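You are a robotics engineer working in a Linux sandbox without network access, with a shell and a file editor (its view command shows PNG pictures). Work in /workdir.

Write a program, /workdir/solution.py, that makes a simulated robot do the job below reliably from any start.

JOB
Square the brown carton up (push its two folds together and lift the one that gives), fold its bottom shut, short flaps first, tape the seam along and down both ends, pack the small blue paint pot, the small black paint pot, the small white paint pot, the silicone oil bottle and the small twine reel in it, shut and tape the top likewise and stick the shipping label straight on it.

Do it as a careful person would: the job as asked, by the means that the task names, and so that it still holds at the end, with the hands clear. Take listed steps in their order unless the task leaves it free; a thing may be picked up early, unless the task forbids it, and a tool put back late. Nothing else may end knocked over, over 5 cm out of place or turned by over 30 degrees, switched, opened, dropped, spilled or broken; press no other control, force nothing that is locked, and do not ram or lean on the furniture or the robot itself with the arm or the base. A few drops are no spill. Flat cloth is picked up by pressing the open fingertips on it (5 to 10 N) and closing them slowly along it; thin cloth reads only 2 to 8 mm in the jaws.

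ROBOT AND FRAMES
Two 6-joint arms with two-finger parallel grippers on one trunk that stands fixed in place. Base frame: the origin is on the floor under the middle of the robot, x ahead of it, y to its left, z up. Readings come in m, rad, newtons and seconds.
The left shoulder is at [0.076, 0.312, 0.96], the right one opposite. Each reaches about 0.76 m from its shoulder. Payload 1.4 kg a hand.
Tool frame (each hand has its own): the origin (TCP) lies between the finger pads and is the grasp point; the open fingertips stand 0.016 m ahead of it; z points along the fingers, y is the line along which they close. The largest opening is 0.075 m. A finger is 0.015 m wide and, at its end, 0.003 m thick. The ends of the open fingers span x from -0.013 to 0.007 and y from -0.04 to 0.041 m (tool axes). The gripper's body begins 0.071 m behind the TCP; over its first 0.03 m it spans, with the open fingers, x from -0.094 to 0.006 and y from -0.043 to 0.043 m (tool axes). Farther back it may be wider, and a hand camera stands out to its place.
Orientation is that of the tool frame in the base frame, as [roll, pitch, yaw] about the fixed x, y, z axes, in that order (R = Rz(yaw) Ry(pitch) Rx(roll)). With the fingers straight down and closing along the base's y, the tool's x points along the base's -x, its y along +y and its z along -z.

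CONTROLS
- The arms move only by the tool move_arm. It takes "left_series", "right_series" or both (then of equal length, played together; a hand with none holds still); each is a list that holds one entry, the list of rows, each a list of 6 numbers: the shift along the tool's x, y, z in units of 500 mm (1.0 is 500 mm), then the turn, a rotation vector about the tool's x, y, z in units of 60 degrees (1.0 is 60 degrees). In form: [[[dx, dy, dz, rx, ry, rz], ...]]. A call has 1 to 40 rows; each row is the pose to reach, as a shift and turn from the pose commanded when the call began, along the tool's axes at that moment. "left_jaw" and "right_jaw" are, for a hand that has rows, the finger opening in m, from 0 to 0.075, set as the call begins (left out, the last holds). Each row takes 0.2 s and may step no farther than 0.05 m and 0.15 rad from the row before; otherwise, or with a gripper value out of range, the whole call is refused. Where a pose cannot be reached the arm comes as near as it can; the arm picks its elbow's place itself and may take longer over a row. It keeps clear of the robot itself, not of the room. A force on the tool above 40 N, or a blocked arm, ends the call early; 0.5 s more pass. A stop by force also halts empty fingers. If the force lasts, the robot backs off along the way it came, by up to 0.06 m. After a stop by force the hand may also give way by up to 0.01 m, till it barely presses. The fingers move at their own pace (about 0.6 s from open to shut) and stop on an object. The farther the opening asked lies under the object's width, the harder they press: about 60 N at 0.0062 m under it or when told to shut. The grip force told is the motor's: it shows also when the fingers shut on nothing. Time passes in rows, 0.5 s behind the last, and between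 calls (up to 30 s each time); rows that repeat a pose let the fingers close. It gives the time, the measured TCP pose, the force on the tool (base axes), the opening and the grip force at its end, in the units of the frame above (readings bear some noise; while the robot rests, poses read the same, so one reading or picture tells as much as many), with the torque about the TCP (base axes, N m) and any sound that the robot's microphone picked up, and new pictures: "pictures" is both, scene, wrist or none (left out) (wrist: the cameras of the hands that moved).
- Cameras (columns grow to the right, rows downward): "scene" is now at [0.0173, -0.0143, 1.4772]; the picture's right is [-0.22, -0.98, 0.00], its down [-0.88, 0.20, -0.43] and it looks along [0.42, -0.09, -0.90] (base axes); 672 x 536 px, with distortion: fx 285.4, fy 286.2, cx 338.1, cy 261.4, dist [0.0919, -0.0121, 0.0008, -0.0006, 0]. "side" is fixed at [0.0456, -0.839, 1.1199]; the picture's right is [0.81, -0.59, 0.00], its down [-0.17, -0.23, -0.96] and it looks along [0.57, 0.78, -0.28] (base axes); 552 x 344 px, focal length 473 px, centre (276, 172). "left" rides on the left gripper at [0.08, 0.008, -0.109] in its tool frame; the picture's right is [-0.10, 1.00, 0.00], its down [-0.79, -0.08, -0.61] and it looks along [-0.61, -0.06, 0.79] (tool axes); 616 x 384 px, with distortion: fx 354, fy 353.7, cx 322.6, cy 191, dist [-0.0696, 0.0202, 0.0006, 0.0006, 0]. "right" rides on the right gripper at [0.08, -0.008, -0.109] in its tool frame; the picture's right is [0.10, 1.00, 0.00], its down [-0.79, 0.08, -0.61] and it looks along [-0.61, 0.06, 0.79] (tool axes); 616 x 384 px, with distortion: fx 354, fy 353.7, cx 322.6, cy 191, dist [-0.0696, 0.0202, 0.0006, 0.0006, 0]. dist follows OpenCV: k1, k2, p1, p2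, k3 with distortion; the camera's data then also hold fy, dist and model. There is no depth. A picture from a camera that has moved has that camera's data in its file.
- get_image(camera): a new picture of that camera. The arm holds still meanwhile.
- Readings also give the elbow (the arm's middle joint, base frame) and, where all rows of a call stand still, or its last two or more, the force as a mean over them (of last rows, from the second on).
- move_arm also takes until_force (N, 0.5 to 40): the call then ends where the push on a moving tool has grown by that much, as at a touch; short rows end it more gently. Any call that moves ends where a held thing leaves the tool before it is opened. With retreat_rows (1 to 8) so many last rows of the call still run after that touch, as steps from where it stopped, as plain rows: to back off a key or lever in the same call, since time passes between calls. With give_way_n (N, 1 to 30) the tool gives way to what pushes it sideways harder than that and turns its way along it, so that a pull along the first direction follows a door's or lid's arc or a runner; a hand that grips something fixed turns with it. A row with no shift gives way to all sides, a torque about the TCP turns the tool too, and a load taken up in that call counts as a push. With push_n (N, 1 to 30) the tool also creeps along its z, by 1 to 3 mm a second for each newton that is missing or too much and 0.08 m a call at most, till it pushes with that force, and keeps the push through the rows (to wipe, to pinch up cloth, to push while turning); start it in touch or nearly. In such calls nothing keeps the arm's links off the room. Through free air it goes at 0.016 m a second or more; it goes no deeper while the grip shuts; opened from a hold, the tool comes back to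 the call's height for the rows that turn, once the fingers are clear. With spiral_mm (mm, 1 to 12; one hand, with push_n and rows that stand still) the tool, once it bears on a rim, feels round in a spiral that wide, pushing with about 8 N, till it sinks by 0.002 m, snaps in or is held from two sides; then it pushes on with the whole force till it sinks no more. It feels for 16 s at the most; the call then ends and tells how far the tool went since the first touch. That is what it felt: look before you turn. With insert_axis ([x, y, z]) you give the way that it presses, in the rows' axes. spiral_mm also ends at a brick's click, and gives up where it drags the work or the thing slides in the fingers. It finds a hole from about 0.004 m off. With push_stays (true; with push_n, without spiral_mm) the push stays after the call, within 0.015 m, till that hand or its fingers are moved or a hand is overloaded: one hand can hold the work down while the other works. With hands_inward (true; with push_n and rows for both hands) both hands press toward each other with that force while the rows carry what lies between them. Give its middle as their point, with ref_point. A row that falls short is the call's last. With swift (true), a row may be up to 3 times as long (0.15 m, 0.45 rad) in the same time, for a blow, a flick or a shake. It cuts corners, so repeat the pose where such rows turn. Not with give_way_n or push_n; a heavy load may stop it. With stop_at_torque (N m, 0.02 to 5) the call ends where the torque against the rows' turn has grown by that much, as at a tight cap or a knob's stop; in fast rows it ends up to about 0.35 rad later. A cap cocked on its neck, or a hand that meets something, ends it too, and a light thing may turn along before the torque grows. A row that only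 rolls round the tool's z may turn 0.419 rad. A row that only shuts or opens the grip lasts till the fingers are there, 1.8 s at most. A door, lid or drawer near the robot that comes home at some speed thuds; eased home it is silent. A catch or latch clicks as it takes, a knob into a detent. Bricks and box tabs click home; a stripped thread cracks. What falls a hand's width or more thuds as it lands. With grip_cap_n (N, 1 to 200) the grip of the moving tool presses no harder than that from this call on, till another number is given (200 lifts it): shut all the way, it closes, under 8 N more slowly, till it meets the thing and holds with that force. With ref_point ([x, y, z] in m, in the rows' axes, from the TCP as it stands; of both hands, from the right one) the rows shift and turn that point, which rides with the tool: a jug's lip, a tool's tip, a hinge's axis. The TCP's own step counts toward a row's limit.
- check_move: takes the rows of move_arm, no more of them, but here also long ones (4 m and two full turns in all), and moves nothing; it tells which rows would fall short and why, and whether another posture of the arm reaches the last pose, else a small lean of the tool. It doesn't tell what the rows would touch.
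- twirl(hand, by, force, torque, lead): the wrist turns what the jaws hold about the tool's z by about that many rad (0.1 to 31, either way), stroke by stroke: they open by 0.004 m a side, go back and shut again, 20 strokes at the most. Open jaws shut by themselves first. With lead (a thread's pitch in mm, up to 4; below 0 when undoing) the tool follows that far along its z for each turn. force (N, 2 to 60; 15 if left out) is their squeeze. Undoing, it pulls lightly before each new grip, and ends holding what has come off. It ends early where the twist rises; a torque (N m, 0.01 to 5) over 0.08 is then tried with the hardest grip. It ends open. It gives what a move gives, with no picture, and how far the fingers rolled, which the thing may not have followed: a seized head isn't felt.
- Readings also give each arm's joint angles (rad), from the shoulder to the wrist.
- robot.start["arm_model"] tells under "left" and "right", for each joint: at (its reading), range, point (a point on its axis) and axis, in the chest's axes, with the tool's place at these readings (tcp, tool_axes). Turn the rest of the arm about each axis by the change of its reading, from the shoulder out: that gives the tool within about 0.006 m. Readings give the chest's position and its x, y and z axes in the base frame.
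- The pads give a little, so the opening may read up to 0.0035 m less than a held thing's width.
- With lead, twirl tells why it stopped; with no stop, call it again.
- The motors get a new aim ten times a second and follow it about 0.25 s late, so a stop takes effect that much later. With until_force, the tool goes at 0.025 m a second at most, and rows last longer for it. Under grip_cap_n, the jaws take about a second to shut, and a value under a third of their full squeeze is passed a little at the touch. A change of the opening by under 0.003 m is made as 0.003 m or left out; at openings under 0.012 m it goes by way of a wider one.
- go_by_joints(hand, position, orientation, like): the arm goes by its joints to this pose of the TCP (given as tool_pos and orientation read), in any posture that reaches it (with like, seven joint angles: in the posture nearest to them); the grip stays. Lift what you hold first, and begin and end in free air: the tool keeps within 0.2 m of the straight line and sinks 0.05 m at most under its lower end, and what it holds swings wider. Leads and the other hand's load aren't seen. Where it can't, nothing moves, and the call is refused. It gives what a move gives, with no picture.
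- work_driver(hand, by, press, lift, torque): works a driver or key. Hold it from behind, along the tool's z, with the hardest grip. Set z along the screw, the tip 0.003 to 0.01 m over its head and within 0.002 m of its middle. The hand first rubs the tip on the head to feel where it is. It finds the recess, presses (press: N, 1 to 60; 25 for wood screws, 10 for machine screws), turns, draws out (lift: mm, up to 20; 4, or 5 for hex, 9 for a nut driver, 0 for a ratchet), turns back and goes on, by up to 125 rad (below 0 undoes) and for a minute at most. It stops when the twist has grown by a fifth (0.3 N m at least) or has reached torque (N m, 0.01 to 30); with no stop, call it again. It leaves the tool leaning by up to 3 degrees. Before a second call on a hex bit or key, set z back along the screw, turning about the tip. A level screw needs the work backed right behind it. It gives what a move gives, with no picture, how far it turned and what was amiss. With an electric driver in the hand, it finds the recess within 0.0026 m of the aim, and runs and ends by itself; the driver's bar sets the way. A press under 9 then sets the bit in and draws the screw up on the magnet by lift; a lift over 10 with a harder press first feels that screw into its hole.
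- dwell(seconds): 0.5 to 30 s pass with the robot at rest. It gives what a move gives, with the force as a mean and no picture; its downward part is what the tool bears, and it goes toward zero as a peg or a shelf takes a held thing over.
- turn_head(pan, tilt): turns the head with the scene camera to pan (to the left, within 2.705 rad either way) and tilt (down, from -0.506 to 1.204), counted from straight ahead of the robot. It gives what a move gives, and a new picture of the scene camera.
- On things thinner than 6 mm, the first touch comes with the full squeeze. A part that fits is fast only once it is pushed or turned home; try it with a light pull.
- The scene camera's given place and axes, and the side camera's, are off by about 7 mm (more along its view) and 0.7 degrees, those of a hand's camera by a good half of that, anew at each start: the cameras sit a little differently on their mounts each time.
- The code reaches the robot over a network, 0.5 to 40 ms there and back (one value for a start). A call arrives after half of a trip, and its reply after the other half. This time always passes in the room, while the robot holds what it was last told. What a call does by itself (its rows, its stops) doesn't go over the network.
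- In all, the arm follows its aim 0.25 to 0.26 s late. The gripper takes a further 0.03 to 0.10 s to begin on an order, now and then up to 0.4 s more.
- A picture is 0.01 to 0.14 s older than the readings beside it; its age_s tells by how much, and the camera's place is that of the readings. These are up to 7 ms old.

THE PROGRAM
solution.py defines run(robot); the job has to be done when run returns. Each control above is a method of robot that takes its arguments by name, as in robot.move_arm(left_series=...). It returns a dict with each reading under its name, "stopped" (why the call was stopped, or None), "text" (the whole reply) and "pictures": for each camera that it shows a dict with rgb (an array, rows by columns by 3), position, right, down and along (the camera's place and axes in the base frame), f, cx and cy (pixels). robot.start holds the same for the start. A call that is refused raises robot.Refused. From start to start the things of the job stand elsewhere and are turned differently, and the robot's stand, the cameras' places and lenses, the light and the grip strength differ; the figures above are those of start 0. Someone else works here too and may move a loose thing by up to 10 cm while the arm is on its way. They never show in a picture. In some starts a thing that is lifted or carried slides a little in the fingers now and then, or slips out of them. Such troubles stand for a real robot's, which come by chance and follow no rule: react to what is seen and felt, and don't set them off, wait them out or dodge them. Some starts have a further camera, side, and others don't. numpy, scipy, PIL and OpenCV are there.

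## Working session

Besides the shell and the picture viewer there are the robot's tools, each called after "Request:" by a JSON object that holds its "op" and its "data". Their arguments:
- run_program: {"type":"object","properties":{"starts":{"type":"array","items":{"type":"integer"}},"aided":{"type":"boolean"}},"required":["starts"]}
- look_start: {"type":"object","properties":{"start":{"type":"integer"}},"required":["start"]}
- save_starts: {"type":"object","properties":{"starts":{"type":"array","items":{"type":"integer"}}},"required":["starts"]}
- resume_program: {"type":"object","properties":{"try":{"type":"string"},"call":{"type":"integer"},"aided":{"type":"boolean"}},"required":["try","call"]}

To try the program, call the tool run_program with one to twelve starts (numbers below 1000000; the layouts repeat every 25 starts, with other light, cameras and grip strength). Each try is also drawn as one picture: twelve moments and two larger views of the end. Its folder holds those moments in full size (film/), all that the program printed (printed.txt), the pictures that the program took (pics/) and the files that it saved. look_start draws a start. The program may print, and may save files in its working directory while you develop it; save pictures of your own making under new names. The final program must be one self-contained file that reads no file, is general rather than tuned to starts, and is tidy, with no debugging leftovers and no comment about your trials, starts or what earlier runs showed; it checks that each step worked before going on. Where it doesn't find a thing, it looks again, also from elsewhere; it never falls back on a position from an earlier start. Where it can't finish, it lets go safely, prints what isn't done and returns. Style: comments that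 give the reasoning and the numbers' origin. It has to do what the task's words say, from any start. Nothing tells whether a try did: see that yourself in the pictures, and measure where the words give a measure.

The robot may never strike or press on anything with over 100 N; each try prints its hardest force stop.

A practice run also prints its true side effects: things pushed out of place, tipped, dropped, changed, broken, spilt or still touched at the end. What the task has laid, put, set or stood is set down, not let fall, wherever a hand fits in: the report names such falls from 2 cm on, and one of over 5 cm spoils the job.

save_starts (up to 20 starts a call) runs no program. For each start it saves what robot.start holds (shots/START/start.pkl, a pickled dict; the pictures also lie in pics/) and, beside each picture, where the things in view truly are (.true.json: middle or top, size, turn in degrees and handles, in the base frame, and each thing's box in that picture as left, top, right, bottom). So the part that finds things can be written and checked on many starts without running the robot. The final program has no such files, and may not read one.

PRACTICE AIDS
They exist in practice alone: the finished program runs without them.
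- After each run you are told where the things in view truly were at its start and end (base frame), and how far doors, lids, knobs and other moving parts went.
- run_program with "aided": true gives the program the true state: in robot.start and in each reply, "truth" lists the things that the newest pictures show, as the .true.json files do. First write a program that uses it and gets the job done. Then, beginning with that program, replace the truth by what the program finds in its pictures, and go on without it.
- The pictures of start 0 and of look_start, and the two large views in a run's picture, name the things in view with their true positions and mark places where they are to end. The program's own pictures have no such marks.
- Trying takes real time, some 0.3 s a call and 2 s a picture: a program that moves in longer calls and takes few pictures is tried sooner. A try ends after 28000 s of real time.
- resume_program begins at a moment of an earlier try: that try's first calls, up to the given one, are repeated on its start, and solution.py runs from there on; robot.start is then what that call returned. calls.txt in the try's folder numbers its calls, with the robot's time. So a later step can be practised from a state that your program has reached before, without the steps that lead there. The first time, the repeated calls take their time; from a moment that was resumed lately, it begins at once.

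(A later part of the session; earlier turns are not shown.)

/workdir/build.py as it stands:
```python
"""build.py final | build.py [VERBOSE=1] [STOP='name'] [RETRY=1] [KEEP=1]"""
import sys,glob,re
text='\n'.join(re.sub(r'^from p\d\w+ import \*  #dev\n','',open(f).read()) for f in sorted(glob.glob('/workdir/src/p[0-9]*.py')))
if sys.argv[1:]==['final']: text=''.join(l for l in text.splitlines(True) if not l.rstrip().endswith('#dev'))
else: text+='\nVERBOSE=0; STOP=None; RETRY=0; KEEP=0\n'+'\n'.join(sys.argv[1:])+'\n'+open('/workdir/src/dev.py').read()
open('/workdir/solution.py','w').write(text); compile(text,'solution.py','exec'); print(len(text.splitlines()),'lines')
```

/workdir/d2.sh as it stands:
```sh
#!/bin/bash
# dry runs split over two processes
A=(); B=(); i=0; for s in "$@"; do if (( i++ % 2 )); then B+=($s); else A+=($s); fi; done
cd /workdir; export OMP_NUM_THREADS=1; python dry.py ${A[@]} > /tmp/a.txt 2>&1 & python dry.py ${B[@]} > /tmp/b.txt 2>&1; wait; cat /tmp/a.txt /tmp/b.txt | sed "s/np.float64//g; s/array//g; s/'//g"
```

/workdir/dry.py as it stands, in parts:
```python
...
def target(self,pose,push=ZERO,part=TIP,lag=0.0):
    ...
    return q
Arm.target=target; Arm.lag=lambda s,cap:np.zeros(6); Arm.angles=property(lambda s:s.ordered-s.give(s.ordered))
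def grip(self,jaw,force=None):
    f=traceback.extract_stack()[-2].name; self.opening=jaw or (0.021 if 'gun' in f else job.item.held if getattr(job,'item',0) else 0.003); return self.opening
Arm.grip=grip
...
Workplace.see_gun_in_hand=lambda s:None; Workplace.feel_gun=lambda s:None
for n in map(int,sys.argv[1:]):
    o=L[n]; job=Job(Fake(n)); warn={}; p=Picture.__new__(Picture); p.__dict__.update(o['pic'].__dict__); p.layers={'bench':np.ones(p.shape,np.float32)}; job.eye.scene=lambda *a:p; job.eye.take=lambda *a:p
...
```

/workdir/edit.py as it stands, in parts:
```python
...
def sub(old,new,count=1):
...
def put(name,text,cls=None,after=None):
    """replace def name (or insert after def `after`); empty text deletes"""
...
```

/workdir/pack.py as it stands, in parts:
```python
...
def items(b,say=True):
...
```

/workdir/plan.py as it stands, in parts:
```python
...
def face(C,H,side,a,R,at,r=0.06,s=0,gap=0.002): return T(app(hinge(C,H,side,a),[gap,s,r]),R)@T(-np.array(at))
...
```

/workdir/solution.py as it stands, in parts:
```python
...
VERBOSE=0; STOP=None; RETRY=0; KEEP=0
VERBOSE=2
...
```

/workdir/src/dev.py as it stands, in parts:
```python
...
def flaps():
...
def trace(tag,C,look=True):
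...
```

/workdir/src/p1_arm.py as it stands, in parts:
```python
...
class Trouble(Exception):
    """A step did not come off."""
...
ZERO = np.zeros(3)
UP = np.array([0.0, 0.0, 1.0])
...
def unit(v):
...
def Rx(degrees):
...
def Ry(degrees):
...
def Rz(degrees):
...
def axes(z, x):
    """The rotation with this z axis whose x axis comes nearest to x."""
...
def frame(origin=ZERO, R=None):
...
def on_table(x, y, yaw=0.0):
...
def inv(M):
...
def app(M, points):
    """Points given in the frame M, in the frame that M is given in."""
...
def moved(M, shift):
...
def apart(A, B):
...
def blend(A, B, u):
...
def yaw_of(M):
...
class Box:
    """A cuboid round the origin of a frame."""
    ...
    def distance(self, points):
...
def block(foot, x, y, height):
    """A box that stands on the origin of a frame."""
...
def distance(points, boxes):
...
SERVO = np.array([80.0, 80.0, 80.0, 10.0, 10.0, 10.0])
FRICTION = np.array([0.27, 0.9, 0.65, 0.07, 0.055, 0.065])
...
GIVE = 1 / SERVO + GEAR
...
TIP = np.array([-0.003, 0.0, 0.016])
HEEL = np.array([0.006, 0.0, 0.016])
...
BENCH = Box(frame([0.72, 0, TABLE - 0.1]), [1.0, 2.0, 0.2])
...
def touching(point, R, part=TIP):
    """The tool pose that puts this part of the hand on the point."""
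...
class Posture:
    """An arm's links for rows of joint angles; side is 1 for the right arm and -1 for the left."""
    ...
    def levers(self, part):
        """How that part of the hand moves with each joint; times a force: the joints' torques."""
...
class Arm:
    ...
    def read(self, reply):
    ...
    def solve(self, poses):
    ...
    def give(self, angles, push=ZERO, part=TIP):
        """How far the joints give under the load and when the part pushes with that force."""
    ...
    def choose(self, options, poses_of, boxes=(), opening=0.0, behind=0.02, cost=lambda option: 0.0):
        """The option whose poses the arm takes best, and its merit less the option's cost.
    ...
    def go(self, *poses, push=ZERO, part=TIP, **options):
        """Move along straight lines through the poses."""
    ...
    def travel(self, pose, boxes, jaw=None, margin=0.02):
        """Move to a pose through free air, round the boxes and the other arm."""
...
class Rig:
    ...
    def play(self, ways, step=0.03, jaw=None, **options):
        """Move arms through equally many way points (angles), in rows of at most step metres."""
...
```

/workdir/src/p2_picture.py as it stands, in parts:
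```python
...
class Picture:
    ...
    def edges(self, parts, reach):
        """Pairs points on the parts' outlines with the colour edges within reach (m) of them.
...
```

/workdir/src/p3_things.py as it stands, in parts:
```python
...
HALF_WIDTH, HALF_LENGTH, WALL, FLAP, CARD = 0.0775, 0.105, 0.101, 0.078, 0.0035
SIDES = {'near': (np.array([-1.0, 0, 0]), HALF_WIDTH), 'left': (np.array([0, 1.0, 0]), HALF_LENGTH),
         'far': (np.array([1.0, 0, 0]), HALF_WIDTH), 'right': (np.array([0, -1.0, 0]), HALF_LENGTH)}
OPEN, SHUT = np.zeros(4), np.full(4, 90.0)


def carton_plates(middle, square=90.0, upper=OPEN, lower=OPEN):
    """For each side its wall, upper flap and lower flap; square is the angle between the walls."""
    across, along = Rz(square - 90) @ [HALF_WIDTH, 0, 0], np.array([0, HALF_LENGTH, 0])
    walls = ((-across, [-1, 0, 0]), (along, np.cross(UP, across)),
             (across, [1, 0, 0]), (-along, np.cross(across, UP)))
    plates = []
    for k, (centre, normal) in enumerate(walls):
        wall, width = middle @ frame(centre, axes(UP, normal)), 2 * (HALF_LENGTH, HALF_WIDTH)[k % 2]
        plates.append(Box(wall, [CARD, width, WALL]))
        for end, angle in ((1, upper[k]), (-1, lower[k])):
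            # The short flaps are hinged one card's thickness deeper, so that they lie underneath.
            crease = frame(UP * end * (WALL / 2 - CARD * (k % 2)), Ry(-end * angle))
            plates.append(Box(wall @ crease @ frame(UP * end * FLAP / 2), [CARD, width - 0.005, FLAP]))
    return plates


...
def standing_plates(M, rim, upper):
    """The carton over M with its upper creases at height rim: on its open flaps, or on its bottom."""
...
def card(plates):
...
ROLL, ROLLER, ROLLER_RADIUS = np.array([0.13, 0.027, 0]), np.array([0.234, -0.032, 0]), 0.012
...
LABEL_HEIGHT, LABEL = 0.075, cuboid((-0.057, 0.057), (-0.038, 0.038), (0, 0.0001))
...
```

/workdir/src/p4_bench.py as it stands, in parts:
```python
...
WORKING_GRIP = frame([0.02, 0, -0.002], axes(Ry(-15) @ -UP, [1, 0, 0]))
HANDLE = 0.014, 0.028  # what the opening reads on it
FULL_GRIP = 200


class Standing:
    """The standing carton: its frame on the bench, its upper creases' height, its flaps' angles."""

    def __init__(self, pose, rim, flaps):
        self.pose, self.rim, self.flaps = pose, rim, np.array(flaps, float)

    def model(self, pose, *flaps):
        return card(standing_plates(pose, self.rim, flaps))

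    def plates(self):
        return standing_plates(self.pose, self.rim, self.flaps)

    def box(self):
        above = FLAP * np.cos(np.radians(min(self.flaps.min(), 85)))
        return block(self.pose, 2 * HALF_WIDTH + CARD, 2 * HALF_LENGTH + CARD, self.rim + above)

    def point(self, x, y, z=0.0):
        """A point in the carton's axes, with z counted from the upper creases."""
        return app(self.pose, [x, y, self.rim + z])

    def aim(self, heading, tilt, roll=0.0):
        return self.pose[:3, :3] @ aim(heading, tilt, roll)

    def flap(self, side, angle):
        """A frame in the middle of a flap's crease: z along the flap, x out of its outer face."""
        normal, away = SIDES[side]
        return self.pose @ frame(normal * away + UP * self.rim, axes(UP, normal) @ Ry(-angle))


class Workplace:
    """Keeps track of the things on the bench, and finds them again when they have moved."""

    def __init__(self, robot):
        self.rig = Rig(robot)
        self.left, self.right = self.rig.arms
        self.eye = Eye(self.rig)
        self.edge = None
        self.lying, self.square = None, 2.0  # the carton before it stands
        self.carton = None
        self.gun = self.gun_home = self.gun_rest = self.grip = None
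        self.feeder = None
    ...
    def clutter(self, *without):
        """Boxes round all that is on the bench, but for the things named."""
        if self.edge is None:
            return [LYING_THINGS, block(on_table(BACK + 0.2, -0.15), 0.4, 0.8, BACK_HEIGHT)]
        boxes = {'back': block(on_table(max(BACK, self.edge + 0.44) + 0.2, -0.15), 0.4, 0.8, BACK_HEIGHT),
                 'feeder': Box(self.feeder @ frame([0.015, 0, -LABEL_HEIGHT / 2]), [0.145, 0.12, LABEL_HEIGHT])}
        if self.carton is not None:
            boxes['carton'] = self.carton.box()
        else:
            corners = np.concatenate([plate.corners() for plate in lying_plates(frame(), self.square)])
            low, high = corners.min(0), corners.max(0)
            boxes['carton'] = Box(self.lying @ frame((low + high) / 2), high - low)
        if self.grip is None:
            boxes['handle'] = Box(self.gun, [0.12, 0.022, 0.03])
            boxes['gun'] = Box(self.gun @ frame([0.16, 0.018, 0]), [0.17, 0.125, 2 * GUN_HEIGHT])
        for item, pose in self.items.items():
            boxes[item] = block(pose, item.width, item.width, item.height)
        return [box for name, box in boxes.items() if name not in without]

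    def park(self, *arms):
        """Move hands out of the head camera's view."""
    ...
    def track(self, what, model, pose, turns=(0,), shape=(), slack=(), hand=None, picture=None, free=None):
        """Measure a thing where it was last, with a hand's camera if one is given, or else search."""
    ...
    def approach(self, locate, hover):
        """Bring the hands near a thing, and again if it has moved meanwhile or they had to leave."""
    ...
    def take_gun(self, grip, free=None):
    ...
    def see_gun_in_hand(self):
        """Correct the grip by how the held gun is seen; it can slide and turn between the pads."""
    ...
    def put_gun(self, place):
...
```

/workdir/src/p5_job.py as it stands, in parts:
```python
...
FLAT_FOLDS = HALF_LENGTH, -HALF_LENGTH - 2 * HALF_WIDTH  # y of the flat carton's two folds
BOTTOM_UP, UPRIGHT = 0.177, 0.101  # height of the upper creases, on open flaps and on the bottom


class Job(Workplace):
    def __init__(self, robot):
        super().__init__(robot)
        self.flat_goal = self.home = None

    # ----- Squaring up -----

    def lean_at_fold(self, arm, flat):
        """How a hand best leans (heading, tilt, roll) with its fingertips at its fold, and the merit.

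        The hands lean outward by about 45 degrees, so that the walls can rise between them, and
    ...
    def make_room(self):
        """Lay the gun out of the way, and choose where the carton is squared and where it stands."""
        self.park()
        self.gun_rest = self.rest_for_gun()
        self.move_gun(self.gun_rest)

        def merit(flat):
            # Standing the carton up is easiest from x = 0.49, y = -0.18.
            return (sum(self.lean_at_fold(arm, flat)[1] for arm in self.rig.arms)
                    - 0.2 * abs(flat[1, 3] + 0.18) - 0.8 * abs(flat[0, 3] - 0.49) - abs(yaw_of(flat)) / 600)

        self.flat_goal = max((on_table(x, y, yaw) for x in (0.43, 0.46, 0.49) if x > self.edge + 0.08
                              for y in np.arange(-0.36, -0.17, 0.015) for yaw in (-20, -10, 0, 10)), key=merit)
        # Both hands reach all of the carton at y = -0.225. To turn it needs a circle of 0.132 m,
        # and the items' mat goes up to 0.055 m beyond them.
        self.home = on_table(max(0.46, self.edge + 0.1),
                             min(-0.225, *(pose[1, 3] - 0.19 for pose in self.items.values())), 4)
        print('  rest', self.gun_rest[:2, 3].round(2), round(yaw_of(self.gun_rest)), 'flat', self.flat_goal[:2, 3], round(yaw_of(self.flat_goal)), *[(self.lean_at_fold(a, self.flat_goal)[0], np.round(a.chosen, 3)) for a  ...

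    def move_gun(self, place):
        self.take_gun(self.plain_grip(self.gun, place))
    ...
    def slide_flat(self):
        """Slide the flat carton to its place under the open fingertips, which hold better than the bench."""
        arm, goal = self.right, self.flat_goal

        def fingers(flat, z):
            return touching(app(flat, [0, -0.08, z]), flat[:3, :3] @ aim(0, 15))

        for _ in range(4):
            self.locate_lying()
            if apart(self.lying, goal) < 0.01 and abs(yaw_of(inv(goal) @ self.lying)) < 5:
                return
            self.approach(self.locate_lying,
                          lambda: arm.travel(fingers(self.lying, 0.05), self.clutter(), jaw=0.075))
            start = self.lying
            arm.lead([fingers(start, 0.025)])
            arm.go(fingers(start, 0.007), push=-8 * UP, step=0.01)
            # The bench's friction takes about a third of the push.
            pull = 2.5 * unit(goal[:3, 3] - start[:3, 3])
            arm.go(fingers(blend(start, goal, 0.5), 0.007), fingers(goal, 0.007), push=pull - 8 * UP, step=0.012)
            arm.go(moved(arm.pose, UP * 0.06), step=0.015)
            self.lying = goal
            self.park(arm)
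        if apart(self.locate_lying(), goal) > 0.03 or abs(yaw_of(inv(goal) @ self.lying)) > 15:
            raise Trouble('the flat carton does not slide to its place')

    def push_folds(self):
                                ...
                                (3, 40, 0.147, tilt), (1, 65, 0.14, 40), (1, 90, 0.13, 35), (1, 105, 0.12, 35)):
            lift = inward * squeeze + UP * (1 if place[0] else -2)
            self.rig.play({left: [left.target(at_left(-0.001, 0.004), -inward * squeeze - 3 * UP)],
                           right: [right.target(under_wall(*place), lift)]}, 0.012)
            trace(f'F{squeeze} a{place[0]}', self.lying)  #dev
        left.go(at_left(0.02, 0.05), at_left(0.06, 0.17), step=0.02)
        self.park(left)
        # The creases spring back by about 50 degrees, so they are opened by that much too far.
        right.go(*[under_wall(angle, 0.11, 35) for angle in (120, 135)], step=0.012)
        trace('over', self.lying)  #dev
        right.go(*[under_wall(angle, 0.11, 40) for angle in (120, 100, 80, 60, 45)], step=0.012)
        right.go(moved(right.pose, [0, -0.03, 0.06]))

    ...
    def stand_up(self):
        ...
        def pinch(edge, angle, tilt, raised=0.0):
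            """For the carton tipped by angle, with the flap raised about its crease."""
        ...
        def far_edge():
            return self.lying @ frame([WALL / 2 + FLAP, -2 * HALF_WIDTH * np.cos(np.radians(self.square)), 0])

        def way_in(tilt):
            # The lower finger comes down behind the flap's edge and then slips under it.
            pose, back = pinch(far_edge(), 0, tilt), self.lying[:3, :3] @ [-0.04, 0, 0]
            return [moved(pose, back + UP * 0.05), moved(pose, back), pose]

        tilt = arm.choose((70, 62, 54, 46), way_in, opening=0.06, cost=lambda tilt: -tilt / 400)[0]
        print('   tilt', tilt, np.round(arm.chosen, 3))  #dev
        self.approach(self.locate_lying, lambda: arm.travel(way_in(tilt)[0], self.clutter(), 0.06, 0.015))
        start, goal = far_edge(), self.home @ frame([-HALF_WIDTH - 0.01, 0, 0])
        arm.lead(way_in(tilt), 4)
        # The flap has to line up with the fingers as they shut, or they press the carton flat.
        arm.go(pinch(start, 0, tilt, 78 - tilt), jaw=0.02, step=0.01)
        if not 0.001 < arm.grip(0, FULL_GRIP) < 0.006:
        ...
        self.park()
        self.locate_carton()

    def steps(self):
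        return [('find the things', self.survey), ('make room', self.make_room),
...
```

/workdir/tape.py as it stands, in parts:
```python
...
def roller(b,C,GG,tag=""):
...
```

```bash
cd /workdir && cat label.py | cut -c1-240; tail -n +4 runs/069_start15/solution.py | cut -c1-250; echo; tail -n +4 runs/070_start15/solution.py | cut -c1-250; cat runs/070_start15/out.txt | sed 's/  */ /g' | cut -c1-170 | tail -8
```

```text
from pack import *
def lab(b,cam='scene'):
    b.truth.pop('shipping label',0); b.look(cam); t=b.truth.get('shipping label'); print('   label',t and {k:v for k,v in t.items() if k in('centre','yaw','tilt','corners')}); return t
def gun_park(b,G,g,boxes):
    h=R_; travel(b,h,loaded(h,moved(G@g,UP*0.1),g),boxes,load=gun_load(g),margin=0.02)
    b.line(h,loaded(h,moved(G@g,UP*0.02),g),v=0.02); b.line(h,G@g,v=0.01); b.grip(h,0.06); b.line(h,moved(G@g,UP*0.1))
    sys.stdout=open('out.txt','w',buffering=1)
    b=Bot(robot); restore(b); H=0.101; end='top'
    C=T([0.446,-0.223,0.74],Rz(8)); boxes=[ITEMS15[1],stand_box(C,H),GUNBOX]
    RP=lambda x,y,z:tipat(app(C,[x,y,H+0.003+z]),C[:3,:3]@aim(40,20,90))
    travel(b,R_,RP(0.02,-0.15,0.08),boxes,jaw=0.04)
    b.head(-0.1,0.95); t=lab(b); A=T(t['centre'],Rz(t['yaw']+90))
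    R=A[:3,:3]@aim(0,78,90); P=lambda x,z=0:T(app(A,[x,0,z+0.015]),R)
    travel(b,L,P(-0.11,0.01),boxes,jaw=0.03,margin=0.015); servo(b,L,[P(-0.1)]*2)
    servo(b,L,[P(-0.075),P(-0.065),P(-0.065)]); b.look(L); b.grip(L,0,grip_cap_n=200); b.show(L); lab(b); b.look(L); b.look('side')
    for x,z in ((-0.07,0.015),(-0.09,0.04),(-0.15,0.08)):
        r=b.line(L,P(x,z),v=0.01); b.show(L,r.get('heard','')); lab(b)
    b.look('side'); b.look(L)
    Q=lambda y,z,t=70:tipat(app(C,[-0.022,y,H+0.003+z]),C[:3,:3]@aim(-90,t,90))
    b.line(L,T([0.42,0.05,0.95],aim(-45,72,90)),Q(0.05,0.11),v=0.02); b.head(-0.3,1.0); lab(b); b.look('side')
    for y,z in ((0.04,0.08),(0.04,0.06),(0.046,0.04),(0.05,0.025),(0.05,0.015)):
        servo(b,L,[Q(y,z)],cap=5); lab(b); b.look('side')
    b.look(L)

    sys.stdout=open('out.txt','w',buffering=1)
    b=Bot(robot); restore(b); H=0.101; end='top'
    C=T([0.447,-0.224,0.74],Rz(8)); boxes=[ITEMS15[1],stand_box(C,H),GUNBOX]
    RP=lambda x,y,z,F=0:pressed(R_,tipat(app(C,[x,y,H+0.003+z]),C[:3,:3]@aim(90,15,0)),-UP*F,[0,0,0.016])
    print(ik(R_,RP(-0.02,-0.02,0)),ik(R_,RP(-0.02,0.07,0)))
    travel(b,R_,RP(-0.02,-0.02,0.04),boxes,jaw=0.035,margin=0.015); servo(b,R_,[RP(-0.02,-0.02,0.02)]); r=b.line(R_,RP(-0.02,-0.02,0,7),v=0.01); b.show(R_,r.get('heard','')); lab(b); b.look('side')
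    r=b.line(R_,RP(-0.02,0.01,0,7),v=0.006); b.show(R_,r.get('heard','')); lab(b); b.look('side')
    b.grip(L,0.006); lab(b); M=b.cmd[L]; b.look('side')
    for d in (0.015,0.03,0.06): r=b.line(L,moved(M,C[:3,1]*d+UP*d*0.2),v=0.005); b.show(L,r.get('heard','')); lab(b)
    b.look('side'); b.line(L,moved(M,[0,0.2,0.1]))
    r=b.line(R_,RP(-0.02,0.075,0,7),v=0.006); b.show(R_,r.get('heard','')); lab(b); b.look('side')
    r=b.line(R_,RP(-0.02,0.075,0.04),RP(0,-0.2,0.1)); print(lab(b)); b.look('side')
[8] t961.6 left p [ 0.41 -0.102 0.868] err [-0.1 -1.9 2.4] [-0.1 -1.3 0. ] F [0.0, -0.1, -0.3] o 0.0067 0.1 
 label {'centre': [0.428, -0.198, 0.845], 'yaw': -172.0, 'tilt': 0}
 SHORT left row 5 (row 5: joint 6 at its end (1 is at the shoulder); short by 0.025 m and 0.017 rad)
[10] t965.8 right p [ 0.415 -0.19 0.858] err [ 7.6 -26. 15.5] [-5.2 -2.1 -1.4] F [-1.4, -4.8, 6.8] o 0.035 0.4 
 label {'centre': [0.421, -0.143, 0.845], 'yaw': -174.0, 'tilt': 0}
 SHORT right row 10 (row 10: joint 4 at its end (1 is at the shoulder); short by 0.025 m and 0.017 rad)
 label {'centre': [0.421, -0.143, 0.845], 'yaw': -174.0, 'tilt': 0}
{'name': 'shipping label', 'centre': [0.421, -0.143, 0.845], 'size': [0.076, 0.114, 0.0], 'yaw': -174.0, 'tilt': 0, 'foot_top_z': [0.845, 0.846]}
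```

```bash
cd /workdir && python - <<'E'
from edit import *
# ---- carton model with skew
sub("""SIDES = {'near': (np.array([-1.0, 0, 0]), HALF_WIDTH), 'left': (np.array([0, 1.0, 0]), HALF_LENGTH),
         'far': (np.array([1.0, 0, 0]), HALF_WIDTH), 'right': (np.array([0, -1.0, 0]), HALF_LENGTH)}
""","""NEAR, LEFT, FAR, RIGHT = range(4)
""")
put('carton_plates','''
def carton_wall(side, square):
    """A frame in the middle of a wall, x outward; square is the angle between the walls."""
    across = Rz(square - 90) @ [HALF_WIDTH, 0, 0]
    middle = (-across, [0, HALF_LENGTH, 0], across, [0, -HALF_LENGTH, 0])[side]
    return frame(middle, Rz(180 - 90 * side + side % 2 * (square - 90)))


def carton_plates(middle, square, upper=OPEN, lower=OPEN):
    """For each side its wall, its upper flap and its lower flap."""
    plates = []
    for side in range(4):
        wall, width = middle @ carton_wall(side, square), 2 * (HALF_LENGTH, HALF_WIDTH)[side % 2]
        plates.append(Box(wall, [CARD, width, WALL]))
        for end, angle in ((1, upper[side]), (-1, lower[side])):
            # The short flaps are hinged one card's thickness deeper, so that they lie underneath.
            crease = frame(UP * end * (WALL / 2 - CARD * (side % 2)), Ry(-end * angle))
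            plates.append(Box(wall @ crease @ frame(UP * end * FLAP / 2), [CARD, width - 0.005, FLAP]))
    return plates
''')
import re
s=open('src/p3_things.py').read(); s=re.sub(r'def standing_plates.*?\n\n\n','',s,flags=re.S,count=1); open('src/p3_things.py','w').write(s)
s=open('src/p4_bench.py').read(); a=s.index('class Standing'); b=s.index('class Workplace')
s=s[:a]+'''class Standing:
    """The standing carton: its frame on the bench, its upper creases' height, its flaps' angles."""

    def __init__(self, pose, rim, square):
        self.pose, self.rim, self.square, self.flaps = pose, rim, square, OPEN.copy()

    def plates(self, pose, square, *flaps):
        return carton_plates(pose @ frame(UP * (self.rim - WALL / 2)), square, flaps,
                             OPEN if self.rim == BOTTOM_UP else SHUT)

    def model(self, pose, *shape):
        return card(self.plates(pose, *shape))

    def box(self):
        above = FLAP * np.cos(np.radians(min(self.flaps.min(), 85)))
        skew = HALF_WIDTH * abs(np.cos(np.radians(self.square)))
        return block(self.pose, 2 * HALF_WIDTH + CARD, 2 * (HALF_LENGTH + skew) + CARD, self.rim + above)

    def point(self, x, y, z=0.0):
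        """A point in the carton's axes, with z counted from the upper creases."""
        return app(self.pose, [x, y, self.rim + z])

    def aim(self, heading, tilt, roll=0.0):
        return self.pose[:3, :3] @ aim(heading, tilt, roll)

    def flap(self, side, angle=0.0):
        """A frame in the middle of a flap's crease: z along the flap, x out of its outer face."""
        return self.pose @ carton_wall(side, self.square) @ frame(UP * self.rim, Ry(-angle))

    def folding(self, side, angle, R, place, reach=0.056, edges=SHUT_EDGES):
        """The tool pose in which a finger holds a flap at this angle, at a place along its crease.

        At first the finger's slanting edge bears on the flap's free edge, which presses the carton
        down and keeps it from sliding. Once the flap lies along the finger, the tip takes over.
        """
        flap, runs = self.flap(side, angle), edges[:, 1] - edges[:, 0]
        seen = runs @ R.T @ self.flap(side)[:3, :3]
        slants = np.degrees(np.arctan2(-seen[:, 0], seen[:, 2]))
        k = slants.argmax()
        if angle >= slants[k]:
            return touching(app(flap, [0, place, reach]), R, edges[k, 0])
        share = (FLAP - reach) / np.hypot(seen[k, 0], seen[k, 2])
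        return touching(app(flap, [0, place + share * seen[k, 1], FLAP]), R, edges[k, 0] + share * runs[k])


'''+s[b:]
s=s.replace('''FULL_GRIP = 200
''','''FULL_GRIP = 200

BOTTOM_UP, UPRIGHT = 0.177, 0.101  # height of the upper creases, on open flaps and on the bottom
# Edges of the fingers from tip to root: the four of the shut pair, and the back of one open finger.
SHUT_EDGES = np.array([[(tip, side * 0.003, 0.016), (root, side * 0.018, -0.04)]
                       for tip, root in ((-0.012, -0.058), (0.006, 0.006)) for side in (-1, 1)])
OPEN_EDGE = np.array([[(-0.003, -0.0405, 0.016), (-0.003, -0.0595, -0.04)]])
''')
open('src/p4_bench.py','w').write(s)
sub("""BOTTOM_UP, UPRIGHT = 0.177, 0.101  # height of the upper creases, on open flaps and on the bottom


class Job""","""

class Job""")
put('locate_carton','''
    def locate_carton(self, near=False, free=None):
        carton = self.carton
        seen = self.track('carton', carton.model, carton.pose, (0, -15, 15, -30, 30),
                          [carton.square, *carton.flaps], [5, 8, 8, 8, 8], free=free)
        carton.pose, carton.square = seen.pose, seen.shape[0]
        return carton.pose
''',cls='Workplace')
# ---- lead with push
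put('lag','''
    def lag(self, cap, push=ZERO, part=TIP):
        """How far the joints trail the order, scaled down to what a force of cap newtons would do."""
        q = self.angles
        lag = self.ordered - q - self.give(q, push, part)
        force = np.linalg.lstsq(Posture(self.side, q).levers(TIP)[0] * GIVE[:, None], lag, rcond=None)[0]
        return lag * min(1.0, cap / (np.linalg.norm(force) + 1e-6))
''',cls='Arm')
put('lead','''
    def lead(self, poses, cap=8.0, push=ZERO, part=TIP, jaw=None, step=0.02):
        """Bring the hand to each pose in turn, ordering it ahead by what it trails (up to cap N)."""
        for pose in poses:
            self.rig.play({self: [self.target(pose, push, part, self.lag(cap, push, part))]}, step, jaw)
''',cls='Arm')
sub("""            if apart(self.lying, goal) < 0.01 and abs""","""            if apart(self.lying, goal) < 0.015 and abs""")
sub("""            # The bench's friction takes about a third of the push.
            pull = 2.5 * unit(goal[:3, 3] - start[:3, 3])
            arm.go(fingers(blend(start, goal, 0.5), 0.007), fingers(goal, 0.007), push=pull - 8 * UP, step=0.012)
""","""            # The bench's friction takes about half of the push.
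            push = 4 * unit(goal[:3, 3] - start[:3, 3]) - 8 * UP
            arm.go(fingers(blend(start, goal, 0.5), 0.007), fingers(goal, 0.007), push=push, step=0.012)
            arm.lead([fingers(goal, 0.007)], 4, push, step=0.012)
""")
sub("for angle in (120, 135)], step=0.012)","for angle in (120, 140)], step=0.012)")
sub("""        self.home = on_table(max(0.46, self.edge + 0.1),
                             min(-0.225, *(pose[1, 3] - 0.19 for pose in self.items.values())), 4)
""","""        self.home = on_table(max(0.46, self.edge + 0.1),
                             min(-0.225, *(pose[1, 3] - 0.19 for pose in self.items.values())), 4)
        while self.feeder_box().distance(self.home[:3, 3] + [0.02, 0, 0.03]) < 0.15:
            self.home[1, 3] -= 0.005
""")
sub("""                 'feeder': Box(self.feeder @ frame([0.015, 0, -LABEL_HEIGHT / 2]), [0.145, 0.12, LABEL_HEIGHT])}""","""                 'feeder': self.feeder_box()}""")
put('feeder_box','''
    def feeder_box(self):
        return Box(self.feeder @ frame([0.015, 0, -LABEL_HEIGHT / 2]), [0.145, 0.12, LABEL_HEIGHT])
''',cls='Workplace',after='__init__')
s=open('src/p5_job.py').read(); a=s.index("        start, goal = far_edge(), self.home"); b=s.index("    def steps(self)")
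s=s[:a]+'''        start, goal = far_edge(), self.home @ frame([-HALF_WIDTH, 0, 0])
        goal[0, 3] = max(goal[0, 3], self.edge + 0.06)
        arm.lead(way_in(tilt), 4)
        # The flap has to line up with the fingers as they shut, or they press the carton flat.
        arm.go(pinch(start, 0, tilt, 78 - tilt), jaw=0.02, step=0.01)
        if not 0.001 < arm.grip(0, FULL_GRIP) < 0.006:
            raise Trouble('the fingers missed the flap')
        # Hanging from the flap, the carton takes an angle of 45 degrees and its far edge trails.
        for pulled, angle, tilt in ((0.05, 20, min(tilt + 4, 68)), (0.6, 36, 42), (1, 45, 24)):
            arm.go(pinch(blend(start, goal, pulled), angle, tilt, 15))
            trace(f'tip {angle}', goal)  #dev
        # Between loose fingers the edge bears on the bench again, and they steer the carton over it.
        arm.grip(0.02)
        arm.go(*[pinch(goal, angle, 24) for angle in (60, 75, 92)], step=0.02)
        trace('up', goal)  #dev
        arm.grip(0.06)
        arm.go(moved(arm.pose, UP * 0.06), step=0.02)
        trace('out', goal)  #dev
        self.carton = Standing(goal @ frame([HALF_WIDTH, 0, 0]), BOTTOM_UP, self.square)
        self.park()
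        self.locate_carton()

    # ----- The flaps -----

    def hover_over(self, arm, pose_of, jaw=0.0):
        """Bring a hand over a pose on the carton."""
        self.approach(self.locate_carton, lambda: arm.travel(moved(pose_of(), UP * 0.035), self.clutter(), jaw, 0.015))

    def crease_left_flap(self):
        """Pinch the left flap to its wall, so that it springs back no farther than shut.

        The same grip then draws the carton to its home.
        """
        arm, carton, place = self.right, self.carton, 0.033

        def pressing(angle):
            lean = np.interp(angle, [56, 110], [35, 0])
            R = carton.flap(LEFT)[:3, :3] @ Rz(-90) @ Rx(lean) @ aim(0, 10)
            return carton.folding(LEFT, angle, R, place, edges=OPEN_EDGE)

        self.hover_over(arm, lambda: pressing(0), 0.075)
        arm.lead([moved(pressing(0), UP * 0.012)] + [pressing(angle) for angle in range(0, 57, 8)], 9)
        trace('56', carton.pose)  #dev
        arm.lead([pressing(angle) for angle in range(64, 129, 8)], 12)
        trace('128', carton.pose)  #dev
        astride = touching(app(carton.flap(LEFT), [-0.003, place, -0.036]), pressing(128)[:3, :3])
        for share in (0.25, 0.5, 0.75, 1):
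            arm.lead([blend(pressing(128), astride, share)], 12, jaw=0.075 - 0.068 * share)
        if not 1.5 * CARD < arm.grip(0, 15) < 3.5 * CARD:
            raise Trouble('the fingers did not get the left flap and its wall')
        trace('pinched', carton.pose)  #dev
        # The flap between the long walls has made the carton square.
        grip = inv(carton.flap(LEFT)) @ astride
        carton.pose, carton.square, carton.flaps[LEFT] = self.home, 90.0, 100
        arm.lead([blend(astride, carton.flap(LEFT) @ grip, share) for share in (0.3, 0.6, 1, 1)], 6)
        arm.grip(0.03, FULL_GRIP)
        arm.go(moved(arm.pose, UP * 0.02), jaw=0.06, step=0.01)
        arm.go(moved(arm.pose, UP * 0.12), step=0.02)
        trace('out', carton.pose)  #dev

    def fold(self, arm, poses, let_go=True):
        arm.lead([moved(poses[0], UP * 0.012), *poses[:8]], 10)
        trace('half', self.carton.pose)  #dev
        arm.lead(poses[8:], 15)
        trace('down', self.carton.pose)  #dev
        if let_go:
            arm.go(poses[8], moved(poses[5], UP * 0.06), step=0.02)

    def fold_right_and_near_flaps(self):
        """The right hand holds the right flap down till the near one lies over it."""
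        left, right, carton = self.left, self.right, self.carton

        def on_right():
            # At the end the hand swings round to the right, out of the near flap's way.
            first, last = frame(R=carton.aim(-40, 17, -120)), frame(R=carton.aim(35, 18, -55))
            return ([carton.folding(RIGHT, angle, first[:3, :3], 0.035) for angle in range(0, 89, 8)]
                    + [touching(app(carton.flap(RIGHT, angle), [0, 0.035, 0.056]), blend(first, last, share)[:3, :3])
                       for angle, share in ((92, 0.5), (96, 1))])

        self.hover_over(right, lambda: on_right()[0])
        self.fold(right, on_right(), let_go=False)
        carton.flaps[RIGHT] = 90
        self.locate_carton(free=[left])
        poses = [carton.folding(NEAR, angle, carton.aim(-80, 52, -90), -0.045) for angle in (*range(0, 89, 8), 92, 92)]
        left.travel(moved(poses[0], UP * 0.035), self.clutter(), 0, 0.015)
        self.fold(left, poses)
        carton.flaps[NEAR] = SPRUNG
        right.go(moved(right.pose, [0, -0.02, 0.12]))
        self.park(left)

    def fold_far_flap(self):
        arm, carton = self.right, self.carton

        def poses():
            # As the flap comes down, the hand rights itself to stay clear of the near flap.
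            return ([carton.folding(FAR, angle, carton.aim(-10, 38, -90), 0) for angle in range(0, 57, 8)]
                    + [carton.folding(FAR, angle, carton.aim(-10, 66 - angle / 2, -90), 0, 0.05)
                       for angle in (65, 74, 83, 92, 92)])

        self.hover_over(arm, lambda: poses()[0])
        self.fold(arm, poses())
        carton.flaps[FAR] = SPRUNG
        self.park(arm)

    def hold_flaps(self):
        """Each left fingertip takes one long flap down, near the left end, and keeps 8 N on it."""
        arm, carton, reach = self.left, self.carton, 0.054

        def pressing(angle):
            return touching(carton.point(0, 0.075, 0.002 + reach * np.cos(np.radians(angle))), carton.aim(-68, 37), HEEL)

        def opening(angle):
            return min(0.075, 2 * (HALF_WIDTH - reach * np.sin(np.radians(angle))) - 0.003)

        angles = [angle for angle in (45, 55, 65, 75, 85, 91) if angle > carton.flaps[NEAR] - 10]
        self.hover_over(arm, lambda: pressing(angles[0]), opening(angles[0]))
        arm.lead([moved(pressing(angles[0]), UP * 0.015)], part=HEEL)
        for angle in angles:
            arm.lead([pressing(angle)], 14, part=HEEL, jaw=opening(angle))
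        arm.go(arm.pose, push=-8 * UP, part=HEEL, step=0.01)
        trace('held', carton.pose)  #dev
        if app(arm.pose, HEEL)[2] > carton.point(0, 0, 0.018)[2]:
            raise Trouble('the long flaps do not go down')
        carton.flaps = SHUT.copy()
        self.locate_carton(free=[self.right])

    # ----- Taping -----

    def tape_half(self):
        """Lay a strip from 56 mm down the right wall, over the edge, to 40 mm past the middle.

        The gun cannot be brought down the left wall, so the carton is turned round for the other half.
        """
        left, right, carton = self.left, self.right, self.carton
        self.hold_flaps()
        self.take_gun(WORKING_GRIP, free=[right])
        right.travel(Roller.pose(carton, -0.16, 0.01) @ self.grip, self.clutter())
        right.lead([Roller.pose(carton, -0.16, 0.01) @ self.grip] * 2, 12)
        self.see_gun_in_hand()
        right.lead([Roller.pose(carton, -0.135, z) @ self.grip for z in (-0.025, -0.056, -0.056)], 12)
        self.rig.heard, roller = '', Roller(right, carton, self.grip)
        wall = roller.climb(-0.056)
        trace('corner', carton.pose)  #dev
        roller.run(wall + 0.06)
        # By now the tape holds the flaps, and the gun needs the left hand's place.
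        left.go(left.pose, moved(left.pose, carton.pose[:3, :3] @ [0, 0.07, 0.02]), step=0.02)
        self.park(left)
        roller.run(0.04)
        trace('laid', carton.pose)  #dev
        # Lifting the gun draws the tape across the blade.
        right.go(*[Roller.pose(carton, 0.04, z, 15) @ self.grip for z in (0.045, 0.14)], step=0.015)
        print('   heard', self.rig.heard.count('rip'), self.rig.heard.count('snap'))  #dev
        self.put_gun(self.gun_rest)
        self.park()
        self.locate_carton()

    # ----- Turning the shut carton -----

    def wring(self, goal, by):
        """Squeeze two facing walls, bring the carton to the goal's place and turn it clockwise.

        The squeeze runs from the left hand to the right one. They reach from where it points ahead
        to where it points to the right, so one stroke turns the carton by about a quarter.
        """
        left, right, carton = self.left, self.right, self.carton

        def hands(place, heading, out=0.0, up=0.0):
            half = (HALF_WIDTH, HALF_LENGTH)[quarters % 2]
            M = frame(place + UP * (carton.rim - 0.03 + up), Rz(heading))
            # The fingertips stand 8 mm to either side, so that the squeeze helps the turn.
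            aside = 0.008 * np.clip(by / 30, -1, 1)
            return (touching(app(M, [-half - 0.004 - out, 0.015 + aside, 0]),
                             aim(np.interp(heading, [-100, 30], [-68, -50]), 52, 90)),
                    touching(app(M, [half + 0.006 + out, 0.015 - aside, 0]), aim(heading, 0), HEEL))

        def start():
            return carton.pose[:3, 3], yaw_of(carton.pose @ frame(R=Rz(-90 * quarters)))

        def hover():
            right.travel(hands(*start(), 0.028, 0.05)[1], self.clutter(), 0, 0.015)
            left.travel(hands(*start(), 0.035)[0], self.clutter(), 0, 0.015)

        quarters = round((yaw_of(carton.pose) - by / 2 + 45) / 90)
        self.approach(self.locate_carton, hover)
        (place, heading), end = start(), goal[:3, 3]
        self.rig.lead([hands(place, heading, out) for out in (0.028, 0.015)])
        # First along the squeeze, which cannot slip; the carton turns a tenth less than the hands.
        line = Rz(heading)[:, 0]
        halfway = place + line * (line @ (end - place))
        way = [(place, heading)] + [(halfway + (end - halfway) * share, heading - 1.1 * by * share)
                                    for share in np.linspace(0, 1, 2 + int(abs(by) / 10))]
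        targets = {left: [], right: []}
        for place, heading in way:
            for arm, pose, part in zip(self.rig.arms, hands(place, heading), (TIP, HEEL)):
                targets[arm].append(arm.target(pose, -5 * arm.side * Rz(heading)[:, 0], part))
        self.rig.play(targets, 0.013)
        trace('wrung', goal)  #dev
        carton.pose = frame(end, Rz(-by) @ carton.pose[:3, :3])
        away = [hands(end, heading, out, up) for out, up in ((0, 0), (0.025, 0), (0.03, 0.06))]
        self.rig.play({arm: [arm.target(pair[k]) for pair in away] for k, arm in enumerate(self.rig.arms)}, 0.02)

    def place_carton(self, goal):
        for strokes in itertools.count():
            self.locate_carton()
            by = (yaw_of(self.carton.pose) - yaw_of(goal) + 45) % 360 - 45
            if abs(by) < 9 and apart(self.carton.pose, goal) < 0.022:
                return
            if strokes == 5:
                raise Trouble('the carton does not get to its place')
            # Across the robot's view the carton is longer, and the left hand needs room before it.
            self.wring(moved(goal, [0.015 * (by > 110), 0, 0]), by if by < 110 else 93)

    def turn_round(self):
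        self.place_carton(self.home @ frame(R=Rz(180)))
        self.carton.pose = self.carton.pose @ frame(R=Rz(180))

    def turn_over(self):
        """Lift the carton between the fingertips, below its heavy end, and let it swing round on them."""
        carton = self.carton
        self.place_carton(self.home)
        # x and z of the fingertips, and the share of their own turn that the hands have made.
        way = ((-0.025, 0.1, 0), (-0.025, 0.135, 0.1), (-0.025, 0.175, 0.3), (-0.055, 0.175, 0.7),
               (-0.065, 0.14, 0.85), (-0.025, 0.125, 0.95), (0.015, 0.075, 1))

        def poses(arm, R, out=0.0):
            turn = 70 if arm is self.right else 50
            return [touching(app(carton.pose, [x, -arm.side * (HALF_LENGTH + 0.004 + out), z]),
                             carton.pose[:3, :3] @ Ry(turn * share) @ R) for x, z, share in way]

        swing = Box(carton.pose @ frame(UP * 0.15), [0.4, 2 * HALF_LENGTH, 0.4])
        options = {self.left: itertools.product(range(0, 41, 10), (-30, -45, -60), range(-120, 1, 30)),
                   self.right: itertools.product(range(0, 37, 6), (40, 32, 25), [90])}
        leans = {}
        for arm in self.rig.arms:
            pitch, heading, roll = arm.choose(
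                options[arm], lambda lean: poses(arm, Ry(lean[0]) @ aim(lean[1], 90, lean[2]), 0.005)
                + poses(arm, Ry(lean[0]) @ aim(lean[1], 90, lean[2]), 0.035)[::6],
                [BENCH, swing, *self.clutter('carton')], behind=-0.015,
                cost=lambda lean: abs(lean[0] - 16) / 1000 + abs(lean[2] - 30 - 60 * arm.side) / 3000)[0]
            leans[arm] = Ry(pitch) @ aim(heading, 90, roll)
            print('   flip', pitch, heading, roll, np.round(arm.chosen, 3))  #dev

        def hover():
            for arm in self.rig.arms:
                arm.travel(poses(arm, leans[arm], 0.035)[0], self.clutter(), 0)

        self.approach(self.locate_carton, hover)
        self.rig.lead([[poses(arm, leans[arm], out)[0] for arm in self.rig.arms] for out in (0.035, 0.015)])
        # 7 N of squeeze hold the carton's 1.2 N and still let it turn.
        targets = {arm: [arm.target(pose, 7 * arm.side * carton.pose[:3, 1] + 0.6 * UP)
                         for pose in poses(arm, leans[arm])] for arm in self.rig.arms}
        for k in range(len(way)):
            self.rig.play({arm: [targets[arm][k]] for arm in self.rig.arms}, 0.013)
            trace(f'flip {k}', carton.pose)  #dev
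        self.rig.play({arm: [arm.target(moved(poses(arm, leans[arm], out)[-1], UP * up))
                             for out, up in ((0, 0), (0.035, 0), (0.035, 0.03))] for arm in self.rig.arms}, 0.015)
        self.carton = Standing(carton.pose @ frame([-0.01, 0, 0]), UPRIGHT, 90.0)
        self.park()
        self.locate_carton()

    def steps(self):
        def shut(end):
            return [(f'fold the left {end} flap', self.crease_left_flap),
                    (f'fold the right and the near {end} flap', self.fold_right_and_near_flaps),
                    (f'fold the far {end} flap', self.fold_far_flap),
                    (f'tape the first half of the {end} seam', self.tape_half),
                    (f'turn the carton round for the rest of the {end} seam', self.turn_round),
                    (f'tape the second half of the {end} seam', self.tape_half)]

        return [('find the things', self.survey), ('make room', self.make_room),
                ('square the carton up', self.square_up), ('stand it up', self.stand_up),
                *shut('bottom'), ('turn the carton over', self.turn_over)]
'''
s=s.replace('''

class Job(Workplace):''','''SPRUNG = 48  # a long flap that has been folded down springs back to this angle


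class Roller:
    """Guides the gun's roller in the plane of the seam: y along it, z up from the upper creases.

    Tape sticks only under 3 N or more, and 2 N more slide the carton. The force readings are too
    rough for that, so the joints' springs are set for the force, with their friction allowed for.
    """
    TOP = CARD + ROLLER_RADIUS

    def __init__(self, arm, carton, grip):
        self.arm, self.carton, self.grip, self.part = arm, carton, grip, app(inv(grip), ROLLER)
        self.last, self.friction, self.steering = arm.angles, np.zeros(6), np.zeros(3)

    @staticmethod
    def pose(carton, y, z, lean=0.0):
        """The gun nose down with its roller at y, z."""
        return touching(carton.point(0, y, z), carton.pose[:3, :3] @ Rx(-lean) @ axes([-1, 0, 0], -UP), ROLLER)

    @property
    def place(self):
        return app(inv(self.carton.pose), app(self.arm.pose, self.part)) - UP * self.carton.rim

    def move(self, y, z, push):
        arm, normal = self.arm, unit(push)
        # The gun leans more as it goes, as the wrist needs.
        pose = self.pose(self.carton, y, z, np.interp(y, [-0.11, -0.05, 0.04], [0, 2, 15])) @ self.grip
        angles = arm.solve(pose)[0]
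        self.friction += (abs(angles - self.last) / 0.008).clip(0, 1) * (np.sign(angles - self.last) * FRICTION
                                                                         - self.friction)
        self.last = angles
        self.steering -= 0.4 * normal * (normal @ self.steering)
        force = self.carton.pose[:3, :3] @ (push + self.steering)
        arm.rig.play({arm: [arm.target(pose, force, self.part, self.friction / SERVO)]}, 0.008)
        miss = self.place - [0, y, z]
        print(f'({normal[2]:.0f}', *(self.place * 1000).round().astype(int), end=') ') if VERBOSE else 0  #dev
        if np.abs(miss).max() > 0.045:
            raise Trouble('the roller has lost the carton')
        self.steering = (self.steering - 80 * (miss - normal * (normal @ miss))).clip(-3, 3)

    def climb(self, z):
        """Set the tape on the right wall at z and roll up it on to the top. Returns y at the wall."""
        inward = np.array([0, 4.0, 0])
        for _ in range(3):
            self.move(self.place[1], z, inward)
        wall = self.place[1]
        if abs(wall + HALF_LENGTH + ROLLER_RADIUS) > 0.025:
            raise Trouble('the roller does not meet the wall')
        while self.place[1] < wall + ROLLER_RADIUS and z < self.TOP + 0.015:
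            if z < -0.005:
                wall = (wall + self.place[1]) / 2
            z += 0.01 if z < -0.012 else 0.005
            self.move(wall, z, inward)
        # Over the edge the roller springs ahead; it goes back to press what it has skipped.
        for y in (wall + 0.028, wall + 0.018, wall + 0.018):
            self.move(y, self.TOP, -6 * UP)
        return wall

    def run(self, end):
        start = self.place[1]
        for y in np.linspace(start, end, 2 + int(abs(end - start) / 0.014))[1:]:
            self.move(y, self.place[2], -6 * UP)


class Job(Workplace):''')
open('src/p5_job.py','w').write(s)
E
python build.py && python - <<'E'
import re
s=open('/workdir/dry.py').read()
s=s.replace("Arm.lag=lambda s,cap:np.zeros(6)","Arm.lag=lambda s,*a:np.zeros(6)").replace("else 0.003)","else 0.007 if 'crease' in f else 0.003)")
s=s.replace("for n in map(int","""def climb(self,z):
    for zz in (z,-0.02,0.0155): self.move(-0.119,zz,np.array([0,4.,0]))
    self.move(-0.1,0.0155,-6*UP); return -0.119
Roller.climb=climb
for n in map(int""")
open('/workdir/dry.py','w').write(s)
E
./d2.sh 0 2 3 15 19 20 | cut -c1-700
```

```text
1842 lines
# 0   rest [ 0.28 -0.75] 0 flat [ 0.46 -0.18] 0 ((-75, 42, -90), ([1.039, 0.023])) ((62, 45, 90), ([0.439, 0.046])) home [ 0.46  -0.225]
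   tilt 46 [0.171 0.027]
  FAILED tape the first half of the bottom seam the roller has lost the carton [tape_half:1624, climb:33, move:1309]
    {}
# 3   rest [ 0.22 -0.75] 0 flat [ 0.49 -0.24] 0 ((-45, 30, 90), ([0.55 , 0.018])) ((53, 45, 90), ([0.243, 0.036])) home [ 0.46 -0.23]
   tilt 46 [0.215 0.048]
  FAILED tape the first half of the bottom seam the roller has lost the carton [tape_half:1624, climb:33, move:1309]
    {push_folds:1443 room: -8}
# 19   rest [ 0.22 -0.77] 0 flat [ 0.49  -0.285] 0 ((-45, 42, 90), ([0.586, 0.018])) ((44, 38, 90), ([0.153, 0.015])) home [ 0.46  -0.293]
   tilt 54 [0.117 0.023]
  FAILED tape the first half of the bottom seam the roller has lost the carton [tape_half:1624, climb:33, move:1309]
    {push_folds:1443 room: 1, <lambda>:1509 lean: -16, hold_flaps:1599 lean: -14, hold_flaps:1601 lean: -12}
# 2   rest [ 0.3  -0.77] 0 flat [ 0.49 -0.27] 0 ((-45, 42, 90), ([0.573, 0.016])) ((35, 38, 90), ([0.651, 0.016])) home [ 0.46  -0.263]
   tilt 46 [0.232 0.05 ]
  FAILED tape the first half of the bottom seam the roller has lost the carton [tape_half:1624, climb:33, move:1309]
    {push_folds:1443 room: -8, <lambda>:1509 lean: -11, hold_flaps:1599 lean: -9}
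# 15   rest [ 0.22 -0.75] 0 flat [ 0.49 -0.18] 0 ((-75, 42, -90), ([0.905, 0.023])) ((62, 45, 90), ([0.362, 0.058])) home [ 0.46  -0.225]
   tilt 54 [0.109 0.022]
  FAILED tape the first half of the bottom seam the roller has lost the carton [tape_half:1624, climb:33, move:1309]
    {push_folds:1443 room: 3}
# 20   rest [ 0.22 -0.77] 0 flat [ 0.49 -0.24] 0 ((-45, 30, 90), ([0.55 , 0.016])) ((53, 45, 90), ([0.243, 0.037])) home [ 0.46  -0.225]
   tilt 46 [0.215 0.048]
  FAILED tape the first half of the bottom seam the roller has lost the carton [tape_half:1624, climb:33, move:1309]
    {push_folds:1443 room: -4}
```

```bash
cd /workdir && python - <<'E'
s=open('/workdir/dry.py').read()
s=s.replace("Roller.climb=climb\n","""Roller.climb=climb
def move(self,y,z,push):
    pose=self.pose(self.carton,y,z,np.interp(y,[-0.11,-0.05,0.04],[0,2,15]))@self.grip; self.arm.target(pose,self.carton.pose[:3,:3]@push,self.part); self.arm.go(pose)
Roller.move=move
""")
open('/workdir/dry.py','w').write(s)
E
sed -i "s/^        print('  rest', self.gun_rest/        if VERBOSE: print('  rest', self.gun_rest/; s/^        print('   tilt'/        if VERBOSE: print('   tilt'/; s/^        print('   heard', self/        if VERBOSE: print('   heard', self/" src/p5_job.py; python build.py;  ./d2.sh 0 2 3 15 19 20 | cut -c1-700
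```

```text
1842 lines
# 0    flip 20 -45 -30 [0.349 0.022]
   flip 6 40 90 [0.11 0.01]
    {hover:1662 lean: -28, wring:1668 lean: -24, wring:1677 lean: -18}
# 3    flip 20 -45 -30 [0.359 0.018]
   flip 6 40 90 [0.101 0.007]
    {push_folds:1443 room: -8, hover:1662 lean: -28, wring:1668 lean: -24, wring:1677 lean: -18, wring:1668 room: 0}
# 19    flip 30 -45 -30 [0.651 0.014]
   flip 6 25 90 [ 0.19  -0.031]
    {push_folds:1443 room: 1, <lambda>:1509 lean: -16, hold_flaps:1599 lean: -14, hold_flaps:1601 lean: -12, hover:1662 lean: -27, wring:1668 lean: -23, wring:1677 lean: -17, wring:1668 room: 3, turn_over:1735 room: -6}
# 2    flip 20 -45 -30 [0.428 0.022]
   flip 6 32 90 [ 0.164 -0.01 ]
    {push_folds:1443 room: -8, <lambda>:1509 lean: -11, hold_flaps:1599 lean: -9, hover:1662 lean: -28, wring:1668 lean: -23, wring:1677 lean: -18}
# 15    flip 20 -45 -30 [0.349 0.022]
   flip 6 40 90 [0.11 0.01]
    {push_folds:1443 room: 3, hover:1662 lean: -28, wring:1668 lean: -24, wring:1677 lean: -18}
# 20    flip 30 -45 -30 [0.584 0.014]
   flip 6 40 90 [0.11 0.01]
    {push_folds:1443 room: -4, hover:1662 lean: -28, wring:1668 lean: -24, wring:1677 lean: -18, wring:1668 room: 0}
```

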